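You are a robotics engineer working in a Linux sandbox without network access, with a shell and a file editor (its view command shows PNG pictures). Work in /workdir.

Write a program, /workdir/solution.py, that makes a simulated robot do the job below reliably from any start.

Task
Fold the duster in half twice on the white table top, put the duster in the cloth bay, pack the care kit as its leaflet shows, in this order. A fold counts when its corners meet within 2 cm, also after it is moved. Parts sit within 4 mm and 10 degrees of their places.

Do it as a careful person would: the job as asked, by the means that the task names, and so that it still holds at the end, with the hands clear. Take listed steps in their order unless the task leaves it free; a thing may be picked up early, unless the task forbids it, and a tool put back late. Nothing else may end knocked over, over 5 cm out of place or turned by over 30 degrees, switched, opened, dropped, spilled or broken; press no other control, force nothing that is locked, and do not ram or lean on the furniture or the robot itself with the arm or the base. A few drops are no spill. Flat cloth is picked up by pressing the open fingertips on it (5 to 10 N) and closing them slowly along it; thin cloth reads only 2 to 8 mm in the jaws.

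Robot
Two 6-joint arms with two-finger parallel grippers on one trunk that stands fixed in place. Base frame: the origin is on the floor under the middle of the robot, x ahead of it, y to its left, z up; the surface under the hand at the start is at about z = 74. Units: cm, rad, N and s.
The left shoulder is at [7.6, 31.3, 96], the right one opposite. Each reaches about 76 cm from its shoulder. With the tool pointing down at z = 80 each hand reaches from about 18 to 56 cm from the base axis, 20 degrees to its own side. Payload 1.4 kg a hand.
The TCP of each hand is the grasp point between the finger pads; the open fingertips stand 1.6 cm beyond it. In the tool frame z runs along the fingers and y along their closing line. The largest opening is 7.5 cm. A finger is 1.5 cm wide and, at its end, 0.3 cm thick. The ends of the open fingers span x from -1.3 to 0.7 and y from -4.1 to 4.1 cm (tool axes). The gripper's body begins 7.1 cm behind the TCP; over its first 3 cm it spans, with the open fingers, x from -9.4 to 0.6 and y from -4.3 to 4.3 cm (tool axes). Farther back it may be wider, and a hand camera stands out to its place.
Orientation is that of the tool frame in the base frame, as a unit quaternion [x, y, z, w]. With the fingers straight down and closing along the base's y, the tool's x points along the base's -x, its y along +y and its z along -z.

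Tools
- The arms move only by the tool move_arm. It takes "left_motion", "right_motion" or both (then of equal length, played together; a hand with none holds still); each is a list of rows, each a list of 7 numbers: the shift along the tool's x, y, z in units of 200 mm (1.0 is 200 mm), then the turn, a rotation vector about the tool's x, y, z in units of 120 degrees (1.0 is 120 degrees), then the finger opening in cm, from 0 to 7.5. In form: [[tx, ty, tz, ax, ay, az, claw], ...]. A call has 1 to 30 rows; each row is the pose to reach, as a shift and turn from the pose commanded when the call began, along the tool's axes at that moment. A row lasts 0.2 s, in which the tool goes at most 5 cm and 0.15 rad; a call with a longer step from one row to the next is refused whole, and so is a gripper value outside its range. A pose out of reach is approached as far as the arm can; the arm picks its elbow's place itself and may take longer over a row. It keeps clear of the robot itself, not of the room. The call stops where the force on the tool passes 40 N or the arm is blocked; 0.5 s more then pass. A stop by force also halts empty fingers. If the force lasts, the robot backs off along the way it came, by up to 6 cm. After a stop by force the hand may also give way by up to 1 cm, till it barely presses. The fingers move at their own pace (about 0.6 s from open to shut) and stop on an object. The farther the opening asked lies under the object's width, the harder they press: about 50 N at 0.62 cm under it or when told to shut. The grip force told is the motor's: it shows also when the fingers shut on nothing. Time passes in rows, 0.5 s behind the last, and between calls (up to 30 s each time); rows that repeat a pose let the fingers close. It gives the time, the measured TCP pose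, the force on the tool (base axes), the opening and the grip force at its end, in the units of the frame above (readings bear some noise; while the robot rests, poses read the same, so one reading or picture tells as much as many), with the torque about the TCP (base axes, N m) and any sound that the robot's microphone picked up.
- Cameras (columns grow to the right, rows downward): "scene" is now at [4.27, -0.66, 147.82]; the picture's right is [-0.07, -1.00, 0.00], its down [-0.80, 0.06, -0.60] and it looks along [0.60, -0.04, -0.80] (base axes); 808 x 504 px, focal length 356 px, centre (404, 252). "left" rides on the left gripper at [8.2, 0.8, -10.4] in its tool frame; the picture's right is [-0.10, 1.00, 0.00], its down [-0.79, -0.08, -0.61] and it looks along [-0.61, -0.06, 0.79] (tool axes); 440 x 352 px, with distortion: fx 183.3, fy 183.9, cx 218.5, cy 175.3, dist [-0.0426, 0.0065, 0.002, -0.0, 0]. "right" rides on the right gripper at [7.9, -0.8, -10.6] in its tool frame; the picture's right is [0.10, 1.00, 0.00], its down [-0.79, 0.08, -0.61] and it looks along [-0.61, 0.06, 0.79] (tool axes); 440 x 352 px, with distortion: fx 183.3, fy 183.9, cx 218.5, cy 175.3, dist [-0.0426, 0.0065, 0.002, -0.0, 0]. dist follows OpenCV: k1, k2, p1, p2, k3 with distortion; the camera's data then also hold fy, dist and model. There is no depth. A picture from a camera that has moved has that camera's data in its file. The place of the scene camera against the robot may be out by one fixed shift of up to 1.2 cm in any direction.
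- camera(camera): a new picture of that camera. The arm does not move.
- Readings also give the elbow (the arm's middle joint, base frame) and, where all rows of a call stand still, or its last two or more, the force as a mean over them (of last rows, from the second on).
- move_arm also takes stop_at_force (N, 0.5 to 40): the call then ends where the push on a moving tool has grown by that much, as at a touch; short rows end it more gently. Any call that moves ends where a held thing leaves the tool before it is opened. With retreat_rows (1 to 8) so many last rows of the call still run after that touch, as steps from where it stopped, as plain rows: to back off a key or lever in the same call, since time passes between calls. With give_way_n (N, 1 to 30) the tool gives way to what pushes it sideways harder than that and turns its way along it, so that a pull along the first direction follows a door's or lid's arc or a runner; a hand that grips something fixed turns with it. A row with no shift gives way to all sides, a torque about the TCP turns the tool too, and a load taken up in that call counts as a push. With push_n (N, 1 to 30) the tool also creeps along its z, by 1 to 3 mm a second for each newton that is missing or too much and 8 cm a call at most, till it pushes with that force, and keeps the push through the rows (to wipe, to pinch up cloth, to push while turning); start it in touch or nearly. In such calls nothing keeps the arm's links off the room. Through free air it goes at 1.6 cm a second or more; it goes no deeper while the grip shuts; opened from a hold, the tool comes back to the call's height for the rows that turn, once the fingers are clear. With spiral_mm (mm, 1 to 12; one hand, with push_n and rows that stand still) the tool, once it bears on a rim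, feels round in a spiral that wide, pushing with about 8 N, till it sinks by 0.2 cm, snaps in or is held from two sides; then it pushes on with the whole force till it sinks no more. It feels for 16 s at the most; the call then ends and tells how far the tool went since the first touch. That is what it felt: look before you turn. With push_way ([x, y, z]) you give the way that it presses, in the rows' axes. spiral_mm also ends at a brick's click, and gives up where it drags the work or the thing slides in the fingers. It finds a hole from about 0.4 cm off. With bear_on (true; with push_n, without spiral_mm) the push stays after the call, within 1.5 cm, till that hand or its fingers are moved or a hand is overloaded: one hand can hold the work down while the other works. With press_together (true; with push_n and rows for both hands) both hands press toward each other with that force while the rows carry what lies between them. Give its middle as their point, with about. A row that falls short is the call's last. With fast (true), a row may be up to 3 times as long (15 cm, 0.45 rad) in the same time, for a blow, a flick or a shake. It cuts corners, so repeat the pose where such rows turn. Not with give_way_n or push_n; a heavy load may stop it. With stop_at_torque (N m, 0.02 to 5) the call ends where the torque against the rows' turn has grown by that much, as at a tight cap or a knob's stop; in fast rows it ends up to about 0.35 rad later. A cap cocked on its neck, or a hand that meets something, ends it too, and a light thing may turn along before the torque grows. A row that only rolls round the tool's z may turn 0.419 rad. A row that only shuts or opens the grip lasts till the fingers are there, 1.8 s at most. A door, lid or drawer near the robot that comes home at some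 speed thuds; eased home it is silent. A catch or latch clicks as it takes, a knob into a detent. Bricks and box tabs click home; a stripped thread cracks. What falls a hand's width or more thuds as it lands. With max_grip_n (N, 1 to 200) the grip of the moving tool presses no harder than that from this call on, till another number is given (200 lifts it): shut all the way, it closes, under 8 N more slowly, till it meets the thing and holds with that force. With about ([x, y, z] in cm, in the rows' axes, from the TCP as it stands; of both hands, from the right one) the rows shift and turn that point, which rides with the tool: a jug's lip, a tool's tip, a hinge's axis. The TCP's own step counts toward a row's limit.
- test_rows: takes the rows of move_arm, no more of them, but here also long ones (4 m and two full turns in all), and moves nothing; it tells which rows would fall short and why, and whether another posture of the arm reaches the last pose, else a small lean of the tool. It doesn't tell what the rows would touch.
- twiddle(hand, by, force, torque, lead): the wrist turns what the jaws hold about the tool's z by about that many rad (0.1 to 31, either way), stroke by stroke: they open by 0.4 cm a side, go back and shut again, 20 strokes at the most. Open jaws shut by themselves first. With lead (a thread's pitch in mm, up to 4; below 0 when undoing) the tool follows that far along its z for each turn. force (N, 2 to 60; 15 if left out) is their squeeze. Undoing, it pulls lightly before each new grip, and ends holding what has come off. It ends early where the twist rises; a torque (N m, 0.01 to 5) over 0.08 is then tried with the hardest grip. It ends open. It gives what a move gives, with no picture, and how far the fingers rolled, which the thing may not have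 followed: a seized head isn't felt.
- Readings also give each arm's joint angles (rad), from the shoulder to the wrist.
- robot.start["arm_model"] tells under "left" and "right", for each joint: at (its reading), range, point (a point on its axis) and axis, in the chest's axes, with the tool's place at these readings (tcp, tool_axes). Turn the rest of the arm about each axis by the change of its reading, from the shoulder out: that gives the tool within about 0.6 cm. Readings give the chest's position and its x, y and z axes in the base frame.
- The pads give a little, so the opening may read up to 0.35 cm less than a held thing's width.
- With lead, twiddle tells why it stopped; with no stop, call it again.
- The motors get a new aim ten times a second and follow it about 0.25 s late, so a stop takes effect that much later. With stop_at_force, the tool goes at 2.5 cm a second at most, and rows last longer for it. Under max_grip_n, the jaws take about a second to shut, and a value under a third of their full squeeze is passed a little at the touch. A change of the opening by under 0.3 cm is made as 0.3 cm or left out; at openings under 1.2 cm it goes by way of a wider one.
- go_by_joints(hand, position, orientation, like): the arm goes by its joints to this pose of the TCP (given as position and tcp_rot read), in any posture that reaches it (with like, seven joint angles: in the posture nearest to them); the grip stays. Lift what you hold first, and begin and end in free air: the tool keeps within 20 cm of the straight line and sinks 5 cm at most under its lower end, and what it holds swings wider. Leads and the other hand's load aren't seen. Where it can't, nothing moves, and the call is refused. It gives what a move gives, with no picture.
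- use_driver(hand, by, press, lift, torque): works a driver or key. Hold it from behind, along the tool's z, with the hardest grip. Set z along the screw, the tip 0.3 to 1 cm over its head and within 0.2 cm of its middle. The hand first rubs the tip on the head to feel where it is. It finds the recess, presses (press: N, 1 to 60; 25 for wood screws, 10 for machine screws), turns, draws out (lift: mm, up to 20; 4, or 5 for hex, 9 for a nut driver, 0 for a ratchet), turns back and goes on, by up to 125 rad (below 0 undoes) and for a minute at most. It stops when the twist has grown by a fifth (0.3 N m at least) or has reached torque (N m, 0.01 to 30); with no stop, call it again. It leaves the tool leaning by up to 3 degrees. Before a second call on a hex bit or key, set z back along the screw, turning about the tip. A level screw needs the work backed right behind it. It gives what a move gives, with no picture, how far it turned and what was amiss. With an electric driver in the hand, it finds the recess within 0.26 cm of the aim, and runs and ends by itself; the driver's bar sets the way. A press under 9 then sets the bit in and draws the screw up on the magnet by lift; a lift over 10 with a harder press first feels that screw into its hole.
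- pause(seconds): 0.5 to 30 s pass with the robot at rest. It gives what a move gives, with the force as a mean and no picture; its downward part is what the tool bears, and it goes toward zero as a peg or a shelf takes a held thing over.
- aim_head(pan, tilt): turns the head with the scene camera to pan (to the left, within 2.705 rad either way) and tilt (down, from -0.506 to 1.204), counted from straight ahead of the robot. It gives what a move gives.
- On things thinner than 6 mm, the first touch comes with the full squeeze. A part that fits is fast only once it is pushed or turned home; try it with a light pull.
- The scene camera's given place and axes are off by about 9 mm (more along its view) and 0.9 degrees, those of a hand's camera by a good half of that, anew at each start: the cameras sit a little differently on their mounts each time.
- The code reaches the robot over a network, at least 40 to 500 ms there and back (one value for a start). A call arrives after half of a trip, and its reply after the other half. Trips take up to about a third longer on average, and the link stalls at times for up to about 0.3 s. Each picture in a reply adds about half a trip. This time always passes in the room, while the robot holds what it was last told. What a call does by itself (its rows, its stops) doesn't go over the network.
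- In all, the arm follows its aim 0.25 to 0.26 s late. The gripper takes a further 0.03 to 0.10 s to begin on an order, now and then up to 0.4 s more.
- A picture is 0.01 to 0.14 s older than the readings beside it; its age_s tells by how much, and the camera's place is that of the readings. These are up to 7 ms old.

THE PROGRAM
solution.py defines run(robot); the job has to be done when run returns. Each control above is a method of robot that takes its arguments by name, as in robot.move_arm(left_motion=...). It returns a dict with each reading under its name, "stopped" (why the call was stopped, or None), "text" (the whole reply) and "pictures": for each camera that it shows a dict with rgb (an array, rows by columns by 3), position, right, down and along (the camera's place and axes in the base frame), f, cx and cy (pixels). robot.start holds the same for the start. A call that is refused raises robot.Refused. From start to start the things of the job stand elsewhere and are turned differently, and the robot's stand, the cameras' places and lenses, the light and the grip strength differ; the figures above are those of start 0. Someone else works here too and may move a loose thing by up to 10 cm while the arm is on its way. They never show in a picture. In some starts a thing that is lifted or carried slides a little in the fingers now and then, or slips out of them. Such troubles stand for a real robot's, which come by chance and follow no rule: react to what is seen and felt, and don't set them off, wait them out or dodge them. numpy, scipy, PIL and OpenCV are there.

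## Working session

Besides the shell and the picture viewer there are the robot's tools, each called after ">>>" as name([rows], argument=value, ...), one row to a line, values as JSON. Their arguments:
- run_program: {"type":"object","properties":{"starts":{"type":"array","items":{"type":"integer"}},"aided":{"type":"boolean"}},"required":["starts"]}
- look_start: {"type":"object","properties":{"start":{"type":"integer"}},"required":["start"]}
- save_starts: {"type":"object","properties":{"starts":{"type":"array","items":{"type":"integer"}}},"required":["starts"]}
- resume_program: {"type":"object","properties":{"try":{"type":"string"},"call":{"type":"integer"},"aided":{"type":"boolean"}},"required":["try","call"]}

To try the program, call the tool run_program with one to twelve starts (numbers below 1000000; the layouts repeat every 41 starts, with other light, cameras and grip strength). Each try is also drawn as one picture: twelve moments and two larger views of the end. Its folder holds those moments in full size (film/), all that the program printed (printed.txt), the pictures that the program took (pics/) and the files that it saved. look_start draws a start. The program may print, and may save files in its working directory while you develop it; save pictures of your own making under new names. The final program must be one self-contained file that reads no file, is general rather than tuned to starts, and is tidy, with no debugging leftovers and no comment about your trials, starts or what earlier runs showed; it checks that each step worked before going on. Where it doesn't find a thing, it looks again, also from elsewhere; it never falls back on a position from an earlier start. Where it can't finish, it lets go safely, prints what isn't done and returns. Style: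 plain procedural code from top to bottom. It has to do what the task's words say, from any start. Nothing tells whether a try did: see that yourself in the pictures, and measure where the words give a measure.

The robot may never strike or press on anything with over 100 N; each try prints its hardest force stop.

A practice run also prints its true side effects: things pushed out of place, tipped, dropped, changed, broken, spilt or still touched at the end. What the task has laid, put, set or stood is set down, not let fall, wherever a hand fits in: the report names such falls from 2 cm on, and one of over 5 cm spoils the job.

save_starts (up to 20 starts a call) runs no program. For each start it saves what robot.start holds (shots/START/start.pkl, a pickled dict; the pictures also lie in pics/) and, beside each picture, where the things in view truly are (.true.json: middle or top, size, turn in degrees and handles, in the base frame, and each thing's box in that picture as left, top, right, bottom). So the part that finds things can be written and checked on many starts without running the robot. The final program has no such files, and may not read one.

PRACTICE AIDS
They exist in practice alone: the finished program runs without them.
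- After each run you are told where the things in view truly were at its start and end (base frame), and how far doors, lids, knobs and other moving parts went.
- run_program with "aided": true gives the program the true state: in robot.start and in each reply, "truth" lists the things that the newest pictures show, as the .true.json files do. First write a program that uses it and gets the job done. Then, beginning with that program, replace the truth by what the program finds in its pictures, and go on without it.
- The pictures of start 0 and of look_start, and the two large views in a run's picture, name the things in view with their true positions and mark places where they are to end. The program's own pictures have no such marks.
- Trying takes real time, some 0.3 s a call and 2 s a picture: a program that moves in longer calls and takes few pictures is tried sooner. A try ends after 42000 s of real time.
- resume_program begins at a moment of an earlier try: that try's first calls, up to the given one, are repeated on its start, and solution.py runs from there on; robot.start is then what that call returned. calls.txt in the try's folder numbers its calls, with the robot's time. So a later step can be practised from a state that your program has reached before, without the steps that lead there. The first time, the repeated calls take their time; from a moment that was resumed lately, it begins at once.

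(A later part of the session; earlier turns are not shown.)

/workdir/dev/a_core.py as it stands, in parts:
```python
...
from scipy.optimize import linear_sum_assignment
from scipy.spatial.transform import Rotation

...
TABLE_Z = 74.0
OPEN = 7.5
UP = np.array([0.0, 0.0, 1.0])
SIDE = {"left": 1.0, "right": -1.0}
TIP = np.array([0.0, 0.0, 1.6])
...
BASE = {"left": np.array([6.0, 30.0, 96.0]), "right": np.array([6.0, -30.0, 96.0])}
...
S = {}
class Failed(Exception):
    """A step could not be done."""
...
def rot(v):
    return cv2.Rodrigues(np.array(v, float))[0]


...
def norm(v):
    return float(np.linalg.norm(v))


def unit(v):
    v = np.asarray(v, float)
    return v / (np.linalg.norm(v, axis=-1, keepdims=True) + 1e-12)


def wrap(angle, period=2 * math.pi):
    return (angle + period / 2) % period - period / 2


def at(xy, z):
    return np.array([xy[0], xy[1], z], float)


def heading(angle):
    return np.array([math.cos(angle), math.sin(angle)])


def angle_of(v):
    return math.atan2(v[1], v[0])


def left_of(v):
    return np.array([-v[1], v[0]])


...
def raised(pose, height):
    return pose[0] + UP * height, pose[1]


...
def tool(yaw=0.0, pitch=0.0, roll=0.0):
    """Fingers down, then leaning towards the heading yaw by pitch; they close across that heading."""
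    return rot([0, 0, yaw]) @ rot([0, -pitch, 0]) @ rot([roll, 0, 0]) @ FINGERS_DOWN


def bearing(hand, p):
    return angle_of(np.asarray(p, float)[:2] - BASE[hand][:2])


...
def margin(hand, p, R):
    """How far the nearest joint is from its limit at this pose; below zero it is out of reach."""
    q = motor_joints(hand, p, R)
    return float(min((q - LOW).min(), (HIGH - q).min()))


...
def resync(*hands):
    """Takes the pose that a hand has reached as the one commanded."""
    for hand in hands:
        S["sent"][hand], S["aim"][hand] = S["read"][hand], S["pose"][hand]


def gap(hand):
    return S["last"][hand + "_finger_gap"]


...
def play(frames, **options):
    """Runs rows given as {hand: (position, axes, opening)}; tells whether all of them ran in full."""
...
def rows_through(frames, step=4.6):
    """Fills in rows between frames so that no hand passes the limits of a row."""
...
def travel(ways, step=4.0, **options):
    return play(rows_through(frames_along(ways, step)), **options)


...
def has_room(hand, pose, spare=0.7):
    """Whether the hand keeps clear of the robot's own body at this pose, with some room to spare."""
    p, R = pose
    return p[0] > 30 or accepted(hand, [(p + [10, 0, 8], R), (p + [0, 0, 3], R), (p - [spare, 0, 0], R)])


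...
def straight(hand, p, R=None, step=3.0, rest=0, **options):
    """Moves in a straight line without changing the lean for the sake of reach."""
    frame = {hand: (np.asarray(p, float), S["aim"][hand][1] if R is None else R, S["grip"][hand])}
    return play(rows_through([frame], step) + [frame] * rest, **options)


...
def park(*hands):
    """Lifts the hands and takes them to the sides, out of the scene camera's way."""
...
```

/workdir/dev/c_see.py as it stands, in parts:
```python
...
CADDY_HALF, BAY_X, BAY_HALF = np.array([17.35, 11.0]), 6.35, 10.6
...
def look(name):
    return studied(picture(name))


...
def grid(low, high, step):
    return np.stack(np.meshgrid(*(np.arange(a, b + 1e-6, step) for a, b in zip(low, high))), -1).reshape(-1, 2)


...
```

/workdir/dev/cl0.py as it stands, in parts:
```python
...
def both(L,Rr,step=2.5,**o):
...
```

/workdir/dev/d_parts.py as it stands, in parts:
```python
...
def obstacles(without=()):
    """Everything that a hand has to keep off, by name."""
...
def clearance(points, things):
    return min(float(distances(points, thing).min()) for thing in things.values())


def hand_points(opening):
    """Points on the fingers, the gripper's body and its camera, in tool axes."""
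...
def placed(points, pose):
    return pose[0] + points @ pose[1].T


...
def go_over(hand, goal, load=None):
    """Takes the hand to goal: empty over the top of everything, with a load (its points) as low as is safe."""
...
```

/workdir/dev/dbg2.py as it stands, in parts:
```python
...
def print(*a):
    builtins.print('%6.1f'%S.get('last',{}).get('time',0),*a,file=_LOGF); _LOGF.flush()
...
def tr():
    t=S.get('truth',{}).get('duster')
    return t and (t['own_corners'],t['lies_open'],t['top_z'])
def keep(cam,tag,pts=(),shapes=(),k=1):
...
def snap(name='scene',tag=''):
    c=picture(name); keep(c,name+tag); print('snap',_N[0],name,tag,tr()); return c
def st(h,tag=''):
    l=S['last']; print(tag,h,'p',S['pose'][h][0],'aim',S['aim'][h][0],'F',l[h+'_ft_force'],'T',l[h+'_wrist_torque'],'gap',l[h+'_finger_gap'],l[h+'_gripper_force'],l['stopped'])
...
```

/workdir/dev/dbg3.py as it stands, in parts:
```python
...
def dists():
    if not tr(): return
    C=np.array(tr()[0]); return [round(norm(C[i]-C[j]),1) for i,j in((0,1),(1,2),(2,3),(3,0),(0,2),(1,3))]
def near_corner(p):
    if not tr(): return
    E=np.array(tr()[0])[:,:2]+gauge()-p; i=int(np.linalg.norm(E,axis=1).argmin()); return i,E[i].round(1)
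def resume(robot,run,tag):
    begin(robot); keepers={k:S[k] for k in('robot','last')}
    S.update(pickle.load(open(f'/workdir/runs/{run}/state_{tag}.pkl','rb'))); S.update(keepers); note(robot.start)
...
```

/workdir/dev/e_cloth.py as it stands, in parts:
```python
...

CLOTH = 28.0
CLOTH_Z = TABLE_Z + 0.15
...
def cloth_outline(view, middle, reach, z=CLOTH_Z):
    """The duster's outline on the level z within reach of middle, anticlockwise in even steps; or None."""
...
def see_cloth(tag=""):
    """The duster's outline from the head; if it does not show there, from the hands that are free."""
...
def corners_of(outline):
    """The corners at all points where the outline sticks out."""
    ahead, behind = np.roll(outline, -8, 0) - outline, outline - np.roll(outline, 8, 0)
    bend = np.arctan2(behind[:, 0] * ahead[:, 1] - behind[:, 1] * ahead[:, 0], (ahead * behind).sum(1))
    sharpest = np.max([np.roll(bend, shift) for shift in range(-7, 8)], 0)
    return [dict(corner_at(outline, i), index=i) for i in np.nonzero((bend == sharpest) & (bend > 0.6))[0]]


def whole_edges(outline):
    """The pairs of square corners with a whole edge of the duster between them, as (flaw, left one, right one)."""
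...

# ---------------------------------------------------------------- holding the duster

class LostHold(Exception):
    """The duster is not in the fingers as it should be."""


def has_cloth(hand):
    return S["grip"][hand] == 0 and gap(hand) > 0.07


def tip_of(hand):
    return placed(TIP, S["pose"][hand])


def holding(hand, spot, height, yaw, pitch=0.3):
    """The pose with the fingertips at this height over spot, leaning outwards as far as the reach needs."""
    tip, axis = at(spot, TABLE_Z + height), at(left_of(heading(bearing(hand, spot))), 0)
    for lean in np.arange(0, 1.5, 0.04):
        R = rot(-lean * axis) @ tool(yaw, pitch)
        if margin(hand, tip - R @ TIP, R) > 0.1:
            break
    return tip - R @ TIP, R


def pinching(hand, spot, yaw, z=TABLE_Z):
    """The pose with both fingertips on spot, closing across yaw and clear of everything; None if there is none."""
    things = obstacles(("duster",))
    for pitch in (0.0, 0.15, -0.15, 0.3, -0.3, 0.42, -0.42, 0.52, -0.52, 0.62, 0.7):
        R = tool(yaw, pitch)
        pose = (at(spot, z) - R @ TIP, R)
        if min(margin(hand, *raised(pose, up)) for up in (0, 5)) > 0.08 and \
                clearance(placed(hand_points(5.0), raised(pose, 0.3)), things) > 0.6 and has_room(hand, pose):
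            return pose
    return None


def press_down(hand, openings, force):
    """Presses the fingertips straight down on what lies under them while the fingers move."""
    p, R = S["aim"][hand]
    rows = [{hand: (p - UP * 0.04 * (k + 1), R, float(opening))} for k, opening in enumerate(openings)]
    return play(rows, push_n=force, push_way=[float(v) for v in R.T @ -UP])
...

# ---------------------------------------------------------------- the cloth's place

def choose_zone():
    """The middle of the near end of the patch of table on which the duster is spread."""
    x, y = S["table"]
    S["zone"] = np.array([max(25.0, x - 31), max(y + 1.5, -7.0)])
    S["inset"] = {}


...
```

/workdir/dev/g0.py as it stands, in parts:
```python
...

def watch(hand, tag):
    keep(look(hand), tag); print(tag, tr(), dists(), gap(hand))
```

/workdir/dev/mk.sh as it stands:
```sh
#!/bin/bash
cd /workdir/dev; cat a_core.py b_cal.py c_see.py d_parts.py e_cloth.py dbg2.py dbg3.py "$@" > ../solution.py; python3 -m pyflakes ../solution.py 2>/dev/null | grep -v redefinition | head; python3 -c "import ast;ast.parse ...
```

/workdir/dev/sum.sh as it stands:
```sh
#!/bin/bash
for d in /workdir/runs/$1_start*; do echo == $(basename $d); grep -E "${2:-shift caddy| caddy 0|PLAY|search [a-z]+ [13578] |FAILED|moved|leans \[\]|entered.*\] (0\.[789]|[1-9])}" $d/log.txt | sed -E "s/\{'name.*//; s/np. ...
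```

```bash
cd /workdir && cp dev/e_cloth.py dev/e_cloth_old.py && python3 - <<'EOF'
src = open('dev/e_cloth.py').read()
head = src[:src.index('# ---------------------------------------------------------------- holding the duster')]
tail = src[src.index("# ---------------------------------------------------------------- the cloth's place"):]
head = head.replace("CLOTH = 28.0", "CLOTH = 28.5")
head += '''def shift_seen(outline, seen, spot):
    """How far the part of an outline round spot has to be shifted to lie on the outline seen from close by."""
    near = outline[np.linalg.norm(outline - spot, axis=1) < 5.5]
    shifts = grid((-2.4, -2.4), (2.4, 2.4), 0.12)
    misfit = np.minimum(cKDTree(seen).query(near + shifts[:, None])[0], 0.7) ** 2
    return shifts[np.argmin(misfit.sum(1) / max(len(near), 1) + 0.008 * (shifts ** 2).sum(1))]


def rectangle_of(outline):
    """The rectangle round an outline: its middle, the side's direction nearest to the left, the sizes along and across."""
    middle, sizes, angle = cv2.minAreaRect(np.float32(outline))
    along = heading(wrap(math.radians(angle) - math.pi / 2, math.pi / 2) + math.pi / 2)
    swapped = abs(along @ heading(math.radians(angle))) < 0.5
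    return np.array(middle), along, sizes[swapped], sizes[1 - swapped]


'''
body = '''# ---------------------------------------------------------------- holding the duster

# A scoop has one fingertip on the table this far outside an edge and the other on the cloth this far inside.
OUTSIDE, DEPTH = 1.2, 4.0


class LostHold(Exception):
    """The duster is not in the fingers as it should be."""


def other_than(hand):
    return "left" if hand == "right" else "right"


def has_cloth(hand):
    return S["grip"][hand] == 0 and gap(hand) > 0.07


def tip_of(hand):
    return placed(TIP, S["pose"][hand])


def holding(hand, spot, height, yaw, pitch=0.3, towards=None):
    """The pose with the fingertips at this height over spot, leaning outwards as far as the reach needs."""
    tip = at(spot, TABLE_Z + height)
    axis = at(left_of(heading(bearing(hand, spot)) if towards is None else towards), 0)
    for lean in np.arange(0, 1.2, 0.04):
        R = rot(-lean * axis) @ tool(yaw, pitch)
        if margin(hand, tip - R @ TIP, R) > 0.1:
            break
    return tip - R @ TIP, R


def pinching(hand, spot, yaws, pitch=0.0):
    """The first pose with both fingertips on spot, closing across one of yaws and clear of everything; or None."""
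    things = obstacles(("duster",))
    for yaw in yaws:
        for lean in sorted(np.arange(-0.5, 0.75, 0.1), key=lambda lean: abs(lean - pitch - 0.01)):
            R = tool(yaw, lean)
            pose = (at(spot, TABLE_Z) - R @ TIP, R)
            if min(margin(hand, *raised(pose, up)) for up in (0, 5)) > 0.08 and \\
                    clearance(placed(hand_points(5.5), raised(pose, 0.3)), things) > 0.6 and has_room(hand, pose):
                return pose
    return None


def corner_pinch(hand, corner, inset=2.9, either_way=False):
    """The pose for pinching the duster just inside this corner, closing across its diagonal; or None."""
    turns = (0, 0.3, -0.3, 0.6, -0.6) + (math.pi,) * either_way
    return pinching(hand, corner["tip"] + inset * corner["inward"], [angle_of(corner["inward"]) + turn for turn in turns])


def press_down(hand, openings, force):
    """Presses the fingertips straight down on what lies under them while the fingers move."""
    p, R = S["aim"][hand]
    rows = [{hand: (p - UP * 0.04 * (k + 1), R, float(opening))} for k, opening in enumerate(openings)]
    return play(rows, push_n=force, push_way=[float(v) for v in R.T @ -UP])


def pinch(hand, pose, opening, force=6):
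    """Pinches up the cloth under this pose and lifts it a little. Gives the spot that the fingers closed on."""
    S["grip"][hand] = opening
    play(rows_through([{hand: (*raised(pose, up), opening)} for up in (3.0, 1.5, 0.5)], 3.0))
    for waits in (4, 1, 1):
        opening = min(opening, gap(hand))
        if press_down(hand, [opening] * waits + list(np.arange(opening - 0.4, 0.5, -0.4)) + [0] * 2, force):
            break
    S["grip"][hand], spot = 0, tip_of(hand)[:2]
    st(hand, "pinch")  # DEV
    straight(hand, *raised(S["aim"][hand], 4.5), step=2.0, rest=1)
    resync(hand)
    print("   asked", placed(TIP, pose), "got", spot, "now", tip_of(hand), "gap", gap(hand))  # DEV
    return spot


def take_cloth(hand, outline, pose, opening):
    """Pinches the duster as planned on this outline; the hand's camera aims it. Gives the spot on that outline."""
    if pose is None:
        raise LostHold
    planned, S["grip"][hand] = placed(TIP, pose)[:2], opening
    if not go_over(hand, raised(pose, 5.0)):
        raise LostHold
    for wider in (0.0, 0.5, 1.0):
        view = look(hand)
        seen = cloth_outline(view, planned, 9)
        if seen is None or cv2.pointPolygonTest(np.float32(seen), tuple(planned), True) < -3:
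            break
        shift = shift_seen(outline, seen, planned)
        keep(view, hand + "_aim", [at(q + shift, CLOTH_Z) for q in outline[::6] if norm(q - planned) < 5.5])  # DEV
        print("take", hand, planned, "shift", shift, near_corner(planned + shift), "opening", opening + wider)  # DEV
        spot = pinch(hand, (pose[0] + at(shift, 0), pose[1]), min(opening + wider, OPEN))
        if has_cloth(hand):
            keep(look(hand), hand + "_held")  # DEV
            return spot - shift
        S["grip"][hand] = min(opening + wider + 0.5, OPEN)
        straight(hand, *raised(pose, 5.0))
    raise LostHold


def carry_cloth(ways, step=3.0):
    """Takes the hands that hold the duster along their ways."""
    whole = travel(ways, step)
    if not whole and all(map(has_cloth, ways)):
        travel({hand: way[-1:] for hand, way in ways.items()}, step)
    if not all(map(has_cloth, ways)):
        raise LostHold


def abreast(stations, span, yaw, pitch=0.3):
    """The ways of both hands side by side through stations (x from the zone's near end, height)."""
    return {hand: [holding(hand, S["zone"] + [x, side * span / 2], height, -side * yaw, pitch, heading(0))
                   for x, height in stations] for hand, side in SIDE.items()}


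def let_go(*hands):
    """Opens the fingers close over the table and lifts them off the cloth."""
    play([{hand: (*raised(S["aim"][hand], 0.05 * k), opening) for hand in hands}
          for k, opening in enumerate([0.6, 1.2, 1.8, 2.4, 3.0, 3.0], 1)])
    travel({hand: [raised(S["aim"][hand], 7.0)] for hand in hands}, step=2.5)


def stroke_off(hands, outwards):
    """Lets go of a scooped edge, stroking it down flat on the way out."""
    steps = [(0.1, 0.0, 0.7), (0.6, 0.1, 1.3), (1.3, 0.2, 1.9), (2.2, 0.2, 2.2), (3.2, 0.2, 2.2), (4.0, 0.6, 2.2),
             (4.4, 2.0, 2.2), (4.4, 4.5, 2.2), (4.4, 7.0, 2.2)]
    play([{hand: (S["aim"][hand][0] + at(outwards * out, up), S["aim"][hand][1], opening) for hand in hands}
          for out, up, opening in steps])


def lay_aside():
    """After a mishap: lays down in the zone what a hand still holds, and takes the hands away."""
    resync(*SIDE)
    for hand in SIDE:
        if not has_cloth(hand):
            S["grip"][hand] = 3.0
            if S["aim"][hand][0][2] < 97 or abs(S["aim"][hand][0][1]) < 40:
                straight(hand, S["aim"][hand][0] + [0, 6 * SIDE[hand], 6])
            park(hand)
    holders = [hand for hand in SIDE if has_cloth(hand)]
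    if len(holders) == 2:
        travel(abreast([(4, 24), (24, 1.5)], max(18.0, norm(tip_of("left") - tip_of("right"))), 1.1))
    elif holders and tip_of(holders[0])[2] > TABLE_Z + 4:
        travel({holders[0]: trailing_way(holders[0])})
    if holders:
        let_go(*holders)
    park("left", "right")


# ---------------------------------------------------------------- spreading the duster

def trailing_way(hand):
    """A way that lifts the duster off the table and draws it across the zone, so that its farthest corner trails."""
    side, here = SIDE[hand], tip_of(hand)[:2]
    first, last = S["zone"] + [3, -17 * side], S["zone"] + [25, 20 * side]
    way = [(here, 8), (0.6 * here + 0.4 * (S["zone"] + [12, 0]), 28), (first + [5, 6 * side], 40), (first, 40),
           (0.9 * first + 0.1 * last, 35), (0.1 * first + 0.9 * last, 4), (last, 2)]
    return [holding(hand, spot, height, -0.7 * side) for spot, height in way]


def laying(length, end):
    """Stations (way gone, height) that lay out cloth hanging by this length, down to the height end."""
    return [(0, length + 2), (1.5, length - 1.5), (5, length - 2.5), (length + 4 - end, end + 0.5), (length + 6 - end, end)]


def lift_between(length, span, yaw, pitch=0.3):
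    """Lifts the duster by both hands till it hangs free over the zone's near end."""
    here = (tip_of("left") + tip_of("right"))[0] / 2 - S["zone"][0]
    carry_cloth(abreast([(0.7 * here, 14), (0, length + 3), (-3, length + 3)], span, yaw, pitch))


def lay_out(length, yaw):
    """Lifts the duster by both hands, draws it taut between them and lays it down going away from the robot."""
    span = np.clip(norm(tip_of("left") - tip_of("right")) - 2, 17, 20 if yaw < 1 else 28)
    lift_between(length, span, yaw)
    while span - norm(tip_of("left") - tip_of("right")) < 1.2 and span < 42:
        span += 2.5
        carry_cloth(abreast([(-3, length + 3)], span, yaw))
    span = norm(tip_of("left") - tip_of("right"))
    print("taut at", round(span, 1), gap("left"), gap("right"))  # DEV
    carry_cloth(abreast([(x - 3, height) for x, height in laying(length, 2.0)], span, yaw))


def take_an_end(outline):
    """Takes the duster by the end that sticks out most and is in reach. Tells which hand has it."""
    middle = outline.mean(0)
    for end in sorted(corners_of(outline), key=lambda corner: min(corner["flaw"], 2) - norm(corner["tip"] - middle)):
        if end["flaw"] > 1:
            end = dict(end, inward=unit(end["inward"] + unit(middle - end["tip"])))
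        for hand in sorted(SIDE, key=lambda hand: norm(end["tip"] - BASE[hand][:2]) + 15 * SIDE[hand] * end["inward"][1]):
            pose = corner_pinch(hand, end, either_way=True)
            if pose is not None:
                take_cloth(hand, outline, pose, 5.4 if end["flaw"] < 1 else 6.2)
                return hand, end["flaw"] < 1
    raise Failed("the duster lies out of reach")


def untangle(outline):
    """Gets from any heap to a spread duster. Drawn along by one end, it trails a corner; by that corner, the
    opposite one. Held there a little to one side as well, it trails a neighbour of the first corner."""
    hand, _ = take_an_end(outline)
    by_corner = False
    for _ in range(4):
        carry_cloth({hand: trailing_way(hand)}, 3.5)
        outline, held = see_cloth("kite"), tip_of(hand)[:2]
        corner = max(corners_of(outline), key=lambda corner: norm(corner["tip"] - held) - min(corner["flaw"], 2))
        print("kite", hand, by_corner, "length %.1f flaw %.2f gap %.2f" % (norm(corner["tip"] - held), corner["flaw"], gap(hand)), near_corner(held), near_corner(corner["tip"]))  # DEV
        if norm(corner["tip"] - held) > (32.5 if by_corner else 35.5):
            break
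        let_go(hand)
        park(hand)
        hand, by_corner = other_than(hand), corner["flaw"] < 1.2
        if not by_corner:
            corner = dict(corner, inward=unit(corner["inward"] + unit(held - corner["tip"])))
        take_cloth(hand, outline, corner_pinch(hand, corner), 5.4)
    else:
        raise LostHold

    other, axis, flanks = other_than(hand), unit(corner["tip"] - held), []
    for way in (1, -1):
        leg = outline[(corner["index"] + way * np.arange(34, 51)) % len(outline)]
        inward = left_of(unit(leg[-1] - leg[0])) * way
        spot = leg.mean(0) + inward * (DEPTH - OUTSIDE) / 2
        yaws = sorted(angle_of(inward) + np.array([0.5, -0.5]) * math.pi, key=lambda yaw: heading(yaw) @ axis)
        flanks.append((abs((spot - held) @ left_of(axis)), spot, yaws))
    poses = (pinching(other, spot, yaws) for _, spot, yaws in sorted(flanks, key=lambda flank: -flank[0]))
    take_cloth(other, outline, next(filter(None, poses), None), DEPTH + OUTSIDE)
    lay_out(23, 1.1)
    ends = tip_of("left")[:2], tip_of("right")[:2]
    let_go(other)

    outline, held = see_cloth("triangle"), tip_of(hand)[:2]
    corner = max(corners_of(outline),
                 key=lambda corner: (corner["tip"] - held) @ left_of(unit(ends[0] - ends[1])) - 3 * min(corner["flaw"], 2))
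    print("apex length %.1f flaw %.2f" % (norm(corner["tip"] - held), corner["flaw"]), near_corner(corner["tip"]))  # DEV
    if norm(corner["tip"] - held) < 20:
        raise LostHold
    take_cloth(other, outline, corner_pinch(other, corner), 5.4)
    lay_out(26, 0.8)
    let_go("left", "right")


# ---------------------------------------------------------------- folding

# For the first fold the hands face each other over the held edge, this far in from its corners.
FROM_CORNER, FACING, FACING_PITCH = 2.6, math.pi / 2, 0.2
# The way back over the laid half as (distance still to go, height); the hands look again before the last part.
FOLD_OVER, FOLD_DOWN = [(13, 9.5), (9, 8.5), (5.5, 5.8)], [(2.5, 3.2), (0.8, 1.7), (0, 1.1)]


def near_edge(outline, slant):
    """The left and right corner of a whole edge that faces the robot within this slant, or None."""
    return next(((left, right) for _, left, right in whole_edges(outline)
                 if unit(left["tip"] - right["tip"])[1] > math.cos(slant)), None)


def take_edge(outline, left, right, deeper=0.0):
    """Scoops up an edge near both corners. Gives how far from its corner each hand holds it; None if out of reach."""
    plans = {}
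    for hand, corner in zip(SIDE, (left, right)):
        leg = outline[(corner["index"] + int(SIDE[hand]) * np.array([4, 22])) % len(outline)]
        along = unit(unit(leg[1] - leg[0]) + unit(right["tip"] - left["tip"]) * SIDE[hand])
        spot = corner["tip"] + along * FROM_CORNER + left_of(along) * SIDE[hand] * ((DEPTH - OUTSIDE) / 2 + deeper)
        plans[hand] = (pinching(hand, spot, [angle_of(along)], FACING_PITCH), corner["tip"], along)
    if any(pose is None for pose, _, _ in plans.values()):
        return None
    return {hand: (take_cloth(hand, outline, pose, DEPTH + OUTSIDE) - tip) @ along for hand, (pose, tip, along) in plans.items()}


def lay_by_edge(insets, end):
    span = CLOTH - sum(insets.values())
    lift_between(CLOTH - DEPTH + 1, span, FACING, FACING_PITCH)
    carry_cloth(abreast([(x - 3, height) for x, height in laying(CLOTH - DEPTH + 1, end)], span, FACING, FACING_PITCH))


def fold_once(insets):
    """Lays the duster out by the edge that both hands hold and folds it back. Tells whether it lay flat for that."""
    lay_by_edge(insets, 6.0)
    outline = see_cloth("laid")
    edge = near_edge(outline, 0.35)
    print("laid", edge and [(c["tip"], round(c["flaw"], 2), round(norm(at(c["tip"], TABLE_Z) - tip_of(h)), 1)) for h, c in zip(SIDE, edge)])  # DEV
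    if edge is None:
        return False
    corners = {hand: corner["tip"] for hand, corner in zip(SIDE, edge)}
    for stations in (FOLD_OVER, FOLD_DOWN):
        along = unit(corners["left"] - corners["right"])
        ahead = -left_of(along)
        carry_cloth({hand: [holding(hand, corners[hand] - along * side * insets[hand] + ahead * (HELD + rest), height,
                                    angle_of(-along * side), FACING_PITCH, ahead) for rest, height in stations]
                     for hand, side in SIDE.items()}, 2.0)
        for hand in SIDE:
            view = look(hand)
            seen = cloth_outline(view, corners[hand], 9)
            shift = np.zeros(2) if seen is None else shift_seen(outline, seen, corners[hand] - ahead * 2.5)
            print("over", hand, corners[hand], shift, near_corner(corners[hand] + shift), "tip", tip_of(hand), tr())  # DEV
            keep(view, hand + "_over", [at(corners[hand] + shift, CLOTH_Z)])  # DEV
            corners[hand] = corners[hand] + shift * (stations is FOLD_OVER)
    stroke_off(SIDE, -ahead)
    for hand in SIDE: keep(look(hand), hand + "_free")  # DEV
    print("FOLD1", tr(), dists(), pairs(ahead))  # DEV
    return True


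HELD = 3.4


def take_right_edge(outline, pitch=0.0):
    """Scoops up all layers at the middle of the folded duster's right edge. Gives how far from its near end."""
    middle, along, length, _ = rectangle_of(outline)
    ahead = -left_of(along)
    end = outline[((outline - middle) @ along < 3 - length / 2) & (np.abs((outline - middle) @ ahead) < 4)]
    spot = end.mean(0) + along * (DEPTH - OUTSIDE) / 2
    near_side = outline[((outline - middle) @ along < 5 - length / 2)]
    held = take_cloth("right", outline, pinching("right", spot, [angle_of(ahead)], pitch), DEPTH + OUTSIDE)
    return held @ ahead - np.percentile(near_side @ ahead, 10)


def fold_again(outline):
    """Lifts the once folded duster by its right end, lays it out to the left and folds it back."""
    inset = take_right_edge(outline)
    print("inset", inset)  # DEV
    length, here, start = CLOTH - DEPTH + 1, tip_of("right")[:2], S["zone"] + [11, -18]
    way = [(here + [0, 3], 10), ((here + start) / 2 + [0, 2], length), (start, length + 4)]
    carry_cloth({"right": [holding("right", spot, height, 0, 0, heading(0)) for spot, height in way]})
    watch("right", "hang")  # DEV
    corner, ahead = start + [-inset, 5], heading(0)
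    way = [(start + [0, y], height) for y, height in laying(length, 6.0)]
    way += [(corner + [inset, HELD + rest], height) for rest, height in FOLD_OVER[:2]]
    carry_cloth({"right": [holding("right", spot, height, 0, 0, heading(0)) for spot, height in way]}, 2.5)
    for stations in (FOLD_OVER[2:], FOLD_DOWN):
        view = look("right")
        seen = cloth_outline(view, corner + [inset, 0], 14)
        if seen is None:
            raise LostHold
        ends = [max(corners_of(seen), key=lambda one: one["tip"] @ unit([side, -1.5])) for side in (-1, 1)]
        corner, ahead = ends[0]["tip"], unit(ends[1]["tip"] - ends[0]["tip"])
        print("end", [(one["tip"], round(one["flaw"], 2)) for one in ends], near_corner(corner), tr())  # DEV
        keep(view, "right_end", [at(one["tip"], CLOTH_Z) for one in ends])  # DEV
        carry_cloth({"right": [holding("right", corner + ahead * inset + left_of(ahead) * (HELD + rest), height,
                                       angle_of(ahead), 0, ahead) for rest, height in stations]}, 2.0)
    watch("right", "down")  # DEV
    stroke_off(["right"], -left_of(ahead))
    watch("right", "free")  # DEV
    print("FOLD2", tr(), dists(), pairs(ahead))  # DEV


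def put_in_bay(outline):
    """Lifts the folded duster by its open right edge and lays it in the bay."""
    middle, ahead = placed(np.array([BAY_X, 1.0, 0]), S["caddy"])[:2], S["caddy"][1][:2, 0]
    along, yaw, length = left_of(ahead), angle_of(ahead), CLOTH / 2 - HELD
    stations = [(7.5, length + 5), (7.0, length + 1.5), (5.5, length - 1), (HELD - 5, 4.0), (HELD - 7.2, 1.7)]
    pitch = next(pitch for pitch in np.arange(0, 0.7, 0.1) if pitch > 0.55 or min(
        margin("right", at(middle + along * y, TABLE_Z + height) - tool(yaw, pitch) @ TIP, tool(yaw, pitch))
        for y, height in stations) > 0.1)
    take_right_edge(outline, pitch)
    here = tip_of("right")[:2]
    way = [(here + [0, 2], 8), (here + [0, 2], length + 7), (middle + along * 8, length + 7)]
    carry_cloth({"right": [holding("right", spot, height, yaw, pitch, ahead) for spot, height in way]})
    watch("right", "over bay")  # DEV
    carry_cloth({"right": [holding("right", middle + along * y, height, yaw, pitch, ahead) for y, height in stations]}, 1.5)
    watch("right", "down")  # DEV
    stroke_off(["right"], -along)
    watch("right", "free")  # DEV
    print("BAY", tr(), dists(), pairs(ahead))  # DEV


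'''
tail = tail.replace('    S["inset"] = {}\n', '')
open('dev/e_cloth.py', 'w').write(head + body + tail)
a = open('dev/a_core.py').read().replace("from scipy.spatial.transform", "from scipy.spatial import cKDTree\nfrom scipy.spatial.transform")
open('dev/a_core.py', 'w').write(a)
open('dev/dbg3.py', 'a').write('''def watch(hand, tag):
    keep(look(hand), hand + '_' + tag.replace(' ', '')); print(tag, tr(), dists(), gap(hand), 'tip', tip_of(hand))
def pairs(ahead):
    if not tr(): return
    C=np.array(tr()[0]); A=np.array([[*ahead,0],[*left_of(ahead),0],[0,0,1]]); m=C.mean(0); m[2]=74
    return 'in frame', ((C-m)@A.T).round(1).tolist()
''')
EOF
cat > dev/g4.py <<'EOF'

def run(robot):
    resume(robot, '026_start21', 'half')
    outline = see_cloth('half')
    insets = take_edge(outline, *near_edge(outline, 1.0), deeper=2.6)
    lay_by_edge(insets, 2.0); let_go('left', 'right'); park('left', 'right')
    outline = see_cloth('flat')
    insets = take_edge(outline, *near_edge(outline, 1.0)); print('insets', insets)
    print(fold_once(insets)); park('left', 'right')
    outline = see_cloth('half'); print(rectangle_of(outline))
    fold_again(outline); park('right')
    outline = see_cloth('quarter'); print(rectangle_of(outline))
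    put_in_bay(outline); park('right'); snap()
EOF
dev/mk.sh g4.py
```

```text
(no output)
```

>>> resume_program(try="026_start21", call=304, aided=true)

```text
start 21: the program crashed; ended at 668 s after 62 calls; force stops 3, the hardest at 46 N; side effects: ck cloth is still touched; picture: runs/030_start21/film.png
truly, at the start (base frame, cm): duster middle [49.1, -17.2, 76.3], its own corners [[45.2, -20.5, 74.1], [53.9, -25.7, 74.1], [45.2, -21.4, 78.3], [41.5, -6.6, 74.1]], 22% lying open; white table top top [56.0, -17.0, 74.0], turned -90.0 degrees; cloth bay top [49.5, -49.5, 74.4], turned -90.0 degrees; worktop oil bottle middle [71.4, 22.9, 79.6], turned 135.0 degrees; green beeswax tin middle [40.9, 23.1, 76.3], turned 171.0 degrees; touch up pot middle [25.3, 14.3, 76.9], turned -159.0 degrees; cork block middle [42.9, 14.0, 77.7], turned 141.0 degrees; brown filler stick middle [51.7, -2.6, 77.0], turned 117.0 degrees; white filler stick middle [28.0, 3.3, 77.0], turned -165.0 degrees; black filler stick middle [53.1, 10.6, 77.0], turned 133.0 degrees; yellow filler stick middle [47.5, 21.4, 77.0], turned -62.0 degrees; folded shorts middle [41.0, 63.8, 76.4], turned -89.0 degrees; folded shorts middle [40.4, 62.9, 74.8], turned -91.0 degrees; care kit caddy middle [43.1, -49.5, 75.7], turned -90.0 degrees
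truly, at the end (base frame, cm): duster middle [31.9, -0.1, 102.1], its own corners [[35.2, 8.5, 104.2], [28.9, -16.3, 104.8], [32.6, -6.7, 87.7], [28.3, 14.2, 94.1]], 18% lying open; white table top top [56.0, -17.0, 74.0], turned -90.0 degrees; cloth bay top [49.5, -49.5, 74.4], turned -90.0 degrees; worktop oil bottle middle [71.4, 22.9, 79.6], turned 135.0 degrees; green beeswax tin middle [40.9, 23.1, 76.3], turned 171.0 degrees; touch up pot middle [32.8, 30.6, 75.6], turned 171.0 degrees; cork block middle [51.2, 33.7, 77.7], turned -176.0 degrees; brown filler stick middle [33.0, 19.2, 77.0], turned 159.0 degrees; white filler stick middle [41.1, 35.3, 77.0], turned -82.0 degrees; black filler stick middle [27.2, 21.2, 77.0], turned 158.0 degrees; yellow filler stick middle [47.5, 21.4, 77.0], turned -62.0 degrees
Traceback (most recent call last):
  File "solution.py", line 2105, in run
    outline = see_cloth('half'); print(rectangle_of(outline))
                                       ~~~~~~~~~~~~^^^^^^^^^
  File "solution.py", line 1614, in rectangle_of
    return np.array(middle), along, sizes[swapped], sizes[1 - swapped]
                                    ~~~~~^^^^^^^^^
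TypeError: tuple indices must be integers or slices, not numpy.bool
```

```bash
cd /workdir; cat runs/030_start21/log.txt | sed -E "s/np.float64//g; s/array//g" | cut -c1-260; tail -n 5 runs/030_start21/printed.txt; python3 dev/tops.py 030 . 230
```

```text
 525.8 top 1 half ([[25.5, 4.3, 74.1], [32.3, -23.8, 74.3], [31.8, -23.3, 75.0], [26.5, 3.6, 74.2]], 0.5, 75.9) area 419 [28.9, 1.0, 27.4, 1.2, 28.3, 28.0]
 537.8 take left [30.31  2.77] shift [0.   0.24] (3, ([-3.8,  0.9])) opening 5.2
 549.7 pinch left p [30.79  2.38 75.7 ] aim [30.79  2.38 75.7 ] F [-1.6, 1.0, 8.0] T [-0.06, -0.05, -0.02] gap 0.38 16.3 None
 551.4    asked [30.31  3.01 74.  ] got [30.89  2.02] now [30.3   2.67 76.92] gap 0.35
 563.8 take right [ 35.39 -20.08] shift [-0.6   1.68] (2, ([-3.5, -3.2])) opening 5.2
 570.9 pinch right p [ 35.24 -18.7   75.97] aim [ 35.24 -18.7   75.97] F [-2.2, -1.0, 8.8] T [-0.03, -0.02, -0.01] gap 0.22 39.8 None
 572.7    asked [ 34.79 -18.4   74.  ] got [ 35.17 -18.39] now [ 34.67 -18.61  77.72] gap 0.22
 598.3 top 6 flat ([[48.9, 6.5, 77.4], [32.5, -12.6, 74.6], [50.0, -20.5, 75.1], [48.6, 4.8, 76.4]], 0.5, 78.2) area 423 [25.3, 19.2, 25.4, 2.0, 27.1, 23.8]
 610.6 take left [47.78  6.02] shift [-0.24  0.  ] (3, ([ 1.1, -1. ])) opening 5.2
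 622.5 pinch left p [48.89  5.65 75.68] aim [48.89  5.65 75.68] F [-0.4, 0.2, 8.2] T [0.0, -0.07, 0.01] gap 0.21 56.6 None
 624.3    asked [47.54  6.02 74.  ] got [48.85  5.31] now [47.75  5.94 75.7 ] gap 0.19
 634.4 take right [ 35.31 -10.78] shift [0.   0.24] (1, ([-2.9, -1.8])) opening 5.2
 643.9 pinch right p [ 36.14 -10.49  75.94] aim [ 36.14 -10.49  75.94] F [-0.1, -0.9, 6.8] T [-0.05, 0.02, -0.01] gap 0.19 42.4 None
 645.7    asked [ 35.31 -10.54  74.  ] got [ 36.39 -10.22] now [ 35.71 -10.64  77.45] gap 0.19
 645.7 insets {'left': (2.7869276596405745), 'right': (3.474407003069192)}
 654.7 top 11 laid ([[46.8, 6.0, 80.6], [47.0, -21.7, 80.1], [26.4, -16.7, 74.6], [38.2, 9.7, 74.1]], 0.63, 82.4) area 622 [27.7, 21.9, 28.9, 11.4, 31.1, 33.2]
 654.7 laid None
 654.7 False
 660.1    PLAY stopped in row 18 (left hand): the force on the tool passed its limit at 43 N (the readings are from after the stop); the commanded pose is now the measured one []
 663.7    PLAY stopped in row 14 (left hand): the force on the tool passed its limit at 43 N (the readings are from after the stop); the commanded pose is now the measured one []
 667.5    PLAY stopped in row 14 (right hand): the force on the tool passed its limit at 46 N (the readings are from after the stop); the commanded pose is now the measured one []
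 667.5 top 12 half ([[35.3, 8.5, 104.2], [28.9, -16.3, 104.8], [30.7, -7.2, 87.9], [28.6, 14.1, 94.0]], 0.18, 109.1) area 600 [25.6, 19.3, 22.3, 13.4, 23.1, 32.3]
                                       ~~~~~~~~~~~~^^^^^^^^^
  File "solution.py", line 1614, in rectangle_of
    return np.array(middle), along, sizes[swapped], sizes[1 - swapped]
                                    ~~~~~^^^^^^^^^
TypeError: tuple indices must be integers or slices, not numpy.bool
```

View /tmp/m.png

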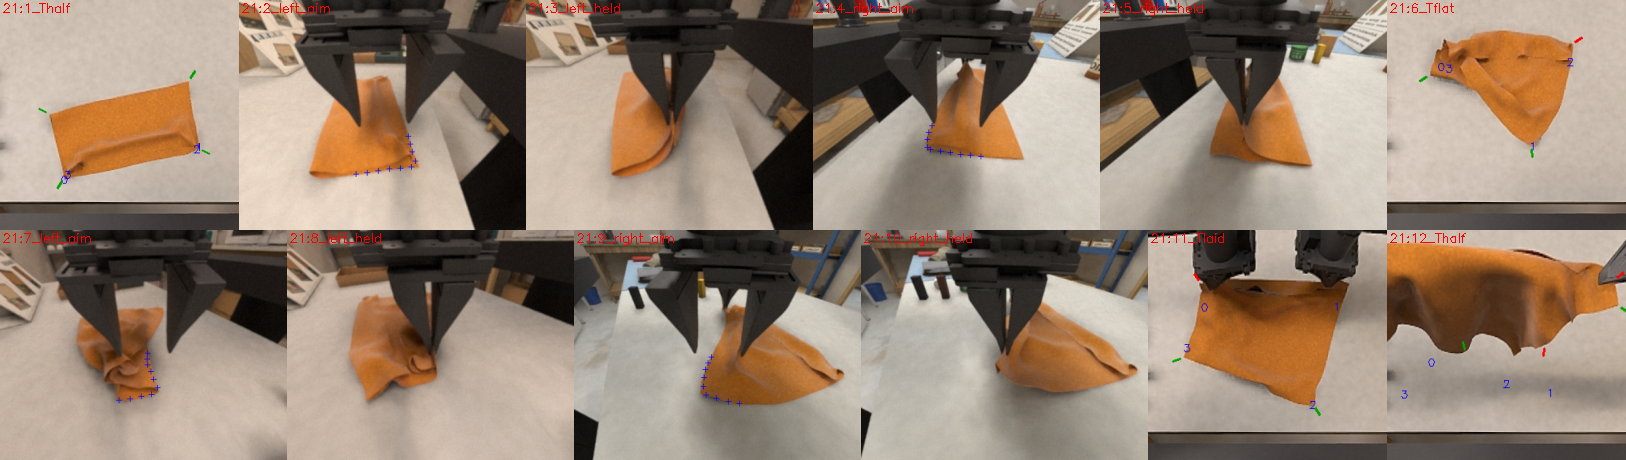

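```bash
cd /workdir
python3 - <<'EOF'
s = open('dev/e_cloth.py').read()
s = s.replace("swapped = abs(along @ heading(math.radians(angle))) < 0.5", "swapped = int(abs(along @ heading(math.radians(angle))) < 0.5)")
old = s[s.index("def press_down"):s.index("def take_cloth")]
new = '''def press_down(hand, openings, force, sag):
    """Presses the fingertips on what lies under them while the fingers move. The pressed arm gives outwards by sag."""
    p, R = S["aim"][hand]
    back = at(-sag * heading(bearing(hand, p)), 0)
    rows = [{hand: (p + back * np.clip((k - 1) / 4, 0, 1) - UP * 0.04 * (k + 1), R, float(opening))}
            for k, opening in enumerate(openings)]
    return play(rows, push_n=force, push_way=[float(v) for v in R.T @ -UP])


def pinch(hand, pose, opening, force=6):
    """Pinches up the cloth under this pose and lifts it a little. Gives the spot where the fingers came down."""
    S["grip"][hand] = opening
    play(rows_through([{hand: (*raised(pose, up), opening)} for up in (3.0, 1.5, 0.5)], 3.0))
    spot = tip_of(hand)[:2]
    for waits, sag in ((4, 0.018 * norm(spot - BASE[hand][:2])), (1, 0.0), (1, 0.0)):
        opening = min(opening, gap(hand))
        if press_down(hand, [opening] * waits + list(np.arange(opening - 0.4, 0.5, -0.4)) + [0] * 2, force, sag):
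            break
    S["grip"][hand] = 0
    st(hand, "pinch")  # DEV
    got = tip_of(hand)  # DEV
    straight(hand, *raised(S["aim"][hand], 4.0), step=2.0, rest=1)
    resync(hand)
    print("   asked", placed(TIP, pose)[:2], "down", spot - placed(TIP, pose)[:2], "got", got - placed(TIP, pose), "now", tip_of(hand) - placed(TIP, pose), "gap", gap(hand))  # DEV
    return spot


'''
s = s.replace(old, new)
open('dev/e_cloth.py', 'w').write(s)
EOF
cat > dev/g4.py <<'EOF'

def run(robot):
    resume(robot, '026_start21', 'half')
    outline = see_cloth('half'); print(rectangle_of(outline))
    fold_again(outline); park('right')
    outline = see_cloth('quarter'); print(rectangle_of(outline))
    put_in_bay(outline); park('right'); snap()
EOF
dev/mk.sh g4.py
```

```text
(no output)
```

>>> resume_program(try="026_start21", call=304, aided=true)

```text
start 21: the program ran to its end; ended at 606 s after 43 calls; force stops 0; side effects: none; picture: runs/031_start21/film.png
truly, at the start (base frame, cm): duster middle [49.1, -17.2, 76.3], its own corners [[45.2, -20.5, 74.1], [53.9, -25.7, 74.1], [45.2, -21.4, 78.3], [41.5, -6.6, 74.1]], 22% lying open; white table top top [56.0, -17.0, 74.0], turned -90.0 degrees; cloth bay top [49.5, -49.5, 74.4], turned -90.0 degrees; worktop oil bottle middle [71.4, 22.9, 79.6], turned 135.0 degrees; green beeswax tin middle [40.9, 23.1, 76.3], turned 171.0 degrees; touch up pot middle [25.3, 14.3, 76.9], turned -159.0 degrees; cork block middle [42.9, 14.0, 77.7], turned 141.0 degrees; brown filler stick middle [51.7, -2.6, 77.0], turned 117.0 degrees; white filler stick middle [28.0, 3.3, 77.0], turned -165.0 degrees; black filler stick middle [53.1, 10.6, 77.0], turned 133.0 degrees; yellow filler stick middle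 [47.5, 21.4, 77.0], turned -62.0 degrees; folded shorts middle [41.0, 63.8, 76.4], turned -89.0 degrees; folded shorts middle [40.4, 62.9, 74.8], turned -91.0 degrees; care kit caddy middle [43.1, -49.5, 75.7], turned -90.0 degrees
truly, at the end (base frame, cm): duster middle [48.3, -42.3, 75.4], its own corners [[40.0, -30.0, 74.1], [45.5, -52.9, 74.5], [42.8, -55.7, 74.5], [41.2, -30.1, 74.2]], 43% lying open; white table top top [56.0, -17.0, 74.0], turned -90.0 degrees; cloth bay top [49.5, -49.5, 74.4], turned -90.0 degrees; worktop oil bottle middle [71.4, 22.9, 79.6], turned 135.0 degrees; green beeswax tin middle [40.9, 23.1, 76.3], turned 171.0 degrees; touch up pot middle [32.8, 30.6, 75.6], turned 171.0 degrees; cork block middle [51.2, 33.7, 77.7], turned -176.0 degrees; brown filler stick middle [33.0, 19.2, 77.0], turned 159.0 degrees; white filler stick middle [41.1, 35.3, 77.0], turned -82.0 degrees; black filler stick middle [27.2, 21.2, 77.0], turned 158.0 degrees; yellow filler stick middle [47.5, 21.4, 77.0], turned -62.0 degrees; care kit caddy middle [43.1, -49.5, 75.7], turned -90.0 degrees; folded shorts middle [41.0, 63.8, 76.4], turned -89.0 degrees; folded shorts middle [40.4, 62.9, 74.8], turned -91.0 degrees
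```

```bash
cd /workdir; cat runs/031_start21/log.txt | sed -E "s/np.float64//g; s/array//g" | cut -c1-260; tail -n 5 runs/031_start21/printed.txt; python3 dev/tops.py 031 . 280
```

```text
 525.8 top 1 half ([[25.5, 4.3, 74.1], [32.3, -23.8, 74.3], [31.8, -23.3, 75.0], [26.5, 3.6, 74.2]], 0.5, 75.9) area 419 [28.9, 1.0, 27.4, 1.2, 28.3, 28.0]
 525.8 (([35.73, -8.25]), ([-0.21,  0.98]), 29.788429260253906, 14.77623462677002)
 533.2 take right [ 38.4  -21.03] shift [0.24 0.24] (1, ([-6.3, -2.8])) opening 5.2
 545.0 pinch right p [ 38.69 -19.98  75.85] aim [ 38.69 -19.98  75.85] F [1.3, 0.9, 7.4] T [0.06, 0.04, 0.0] gap 0.7 6.2 None
 546.6    asked [ 38.64 -20.79] down [0.34 0.27] got [0.09 0.86 0.25] now [-0.68  0.31  2.58] gap 0.34
 546.6 inset 7.515362684813745
 550.7 hang ([[33.3, -23.7, 76.2], [31.9, -27.9, 101.5], [29.6, -28.0, 103.3], [33.7, -21.8, 76.5]], 0.09, 105.6) [25.7, 2.9, 27.8, 2.0, 27.7, 25.8] 0.34 tip [ 36.2  -24.38 103.6 ]
 556.6 end [(([ 30.93, -24.42]), 0.86), (([ 44.94, -23.8 ]), 0.54)] (0, ([0.2, 0.1])) ([[31.1, -24.6, 74.5], [32.9, -10.5, 80.5], [30.4, -11.8, 82.2], [30.2, -23.8, 74.5]], 0.33, 84.0)
 559.3 end [(([ 30.83, -24.38]), 0.77), (([ 45.12, -23.25]), 0.36)] (0, ([0.3, 0. ])) ([[31.1, -24.6, 74.5], [35.6, -17.7, 78.2], [33.5, -20.1, 79.6], [30.2, -23.8, 74.5]], 0.28, 81.8)
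 562.0 down ([[31.0, -24.6, 74.5], [34.3, -22.3, 74.3], [32.9, -24.3, 74.6], [30.2, -23.8, 74.5]], 0.26, 77.3) [4.0, 2.5, 2.7, 1.1, 1.9, 4.4] 0.34 tip [ 38.64 -20.37  75.53]
 565.5 free ([[31.0, -24.6, 74.3], [34.0, -22.4, 74.3], [31.4, -26.1, 74.1], [30.1, -23.9, 74.2]], 0.26, 76.1) [3.7, 4.5, 2.6, 1.1, 1.6, 4.2] 2.19 tip [ 38.45 -24.77  82.4 ]
 565.5 FOLD2 ([[31.0, -24.6, 74.3], [34.0, -22.4, 74.3], [31.4, -26.1, 74.1], [30.1, -23.9, 74.2]], 0.26, 76.1) [3.7, 4.5, 2.6, 1.1, 1.6, 4.2] ('in frame', [[-0.7, -0.3, 0.3], [2.5, 1.7, 0.3], [-0.4, -1.8, 0.1], [-1.5, 0.5, 0.2]])
 569.9 top 9 quarter ([[31.0, -24.6, 74.3], [34.0, -22.4, 74.3], [31.4, -26.1, 74.1], [30.1, -23.9, 74.2]], 0.26, 76.1) area 208 [3.7, 4.5, 2.6, 1.1, 1.6, 4.2]
 569.9 (([ 37.56, -17.76]), ([-0.05,  1.  ]), 14.961297988891602, 15.326081275939941)
 577.2 take right [ 37.91 -23.  ] shift [0.24 0.36] (1, ([-4.2,  0.5])) opening 5.2
 585.8 pinch right p [ 38.25 -22.73  76.02] aim [ 38.25 -22.73  76.02] F [0.0, 0.2, 8.0] T [0.02, 0.03, 0.0] gap 0.34 46.4 None
 587.4    asked [ 38.15 -22.64] down [ 0.22 -0.02] got [ 0.32 -0.09  0.44] now [-0.58 -0.27  2.81] gap 0.34
 591.9 over bay ([[37.9, -31.3, 74.1], [45.4, -42.1, 90.5], [43.8, -44.4, 93.4], [38.5, -31.5, 74.2]], 0.23, 94.3) [21.0, 4.0, 23.7, 0.6, 24.1, 20.6] 0.34 tip [ 49.28 -40.09  92.43]
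 597.1 down ([[40.0, -30.0, 74.1], [45.8, -53.0, 74.5], [43.4, -55.2, 76.9], [41.2, -30.1, 74.2]], 0.39, 78.3) [23.7, 4.0, 25.3, 1.2, 25.6, 23.4] 0.34 tip [ 49.59 -51.82  76.49]
 600.6 free ([[40.0, -30.0, 74.1], [45.5, -52.9, 74.5], [42.8, -55.7, 74.5], [41.2, -30.1, 74.2]], 0.43, 78.2) [23.6, 3.9, 25.7, 1.2, 25.9, 23.2] 2.21 tip [ 48.97 -56.01  82.43]
 600.6 BAY ([[40.0, -30.0, 74.1], [45.5, -52.9, 74.5], [42.8, -55.7, 74.5], [41.2, -30.1, 74.2]], 0.43, 78.2) [23.6, 3.9, 25.7, 1.2, 25.9, 23.2] ('in frame', [[-2.3, 12.2, 0.1], [3.1, -10.7, 0.5], [0.4, -13.5, 0.5], [-1.1, 12.1, 0.2]])
 605.2 snap 15 scene  ([[40.0, -30.0, 74.1], [45.5, -52.9, 74.5], [42.8, -55.7, 74.5], [41.2, -30.1, 74.2]], 0.43, 78.2)
```

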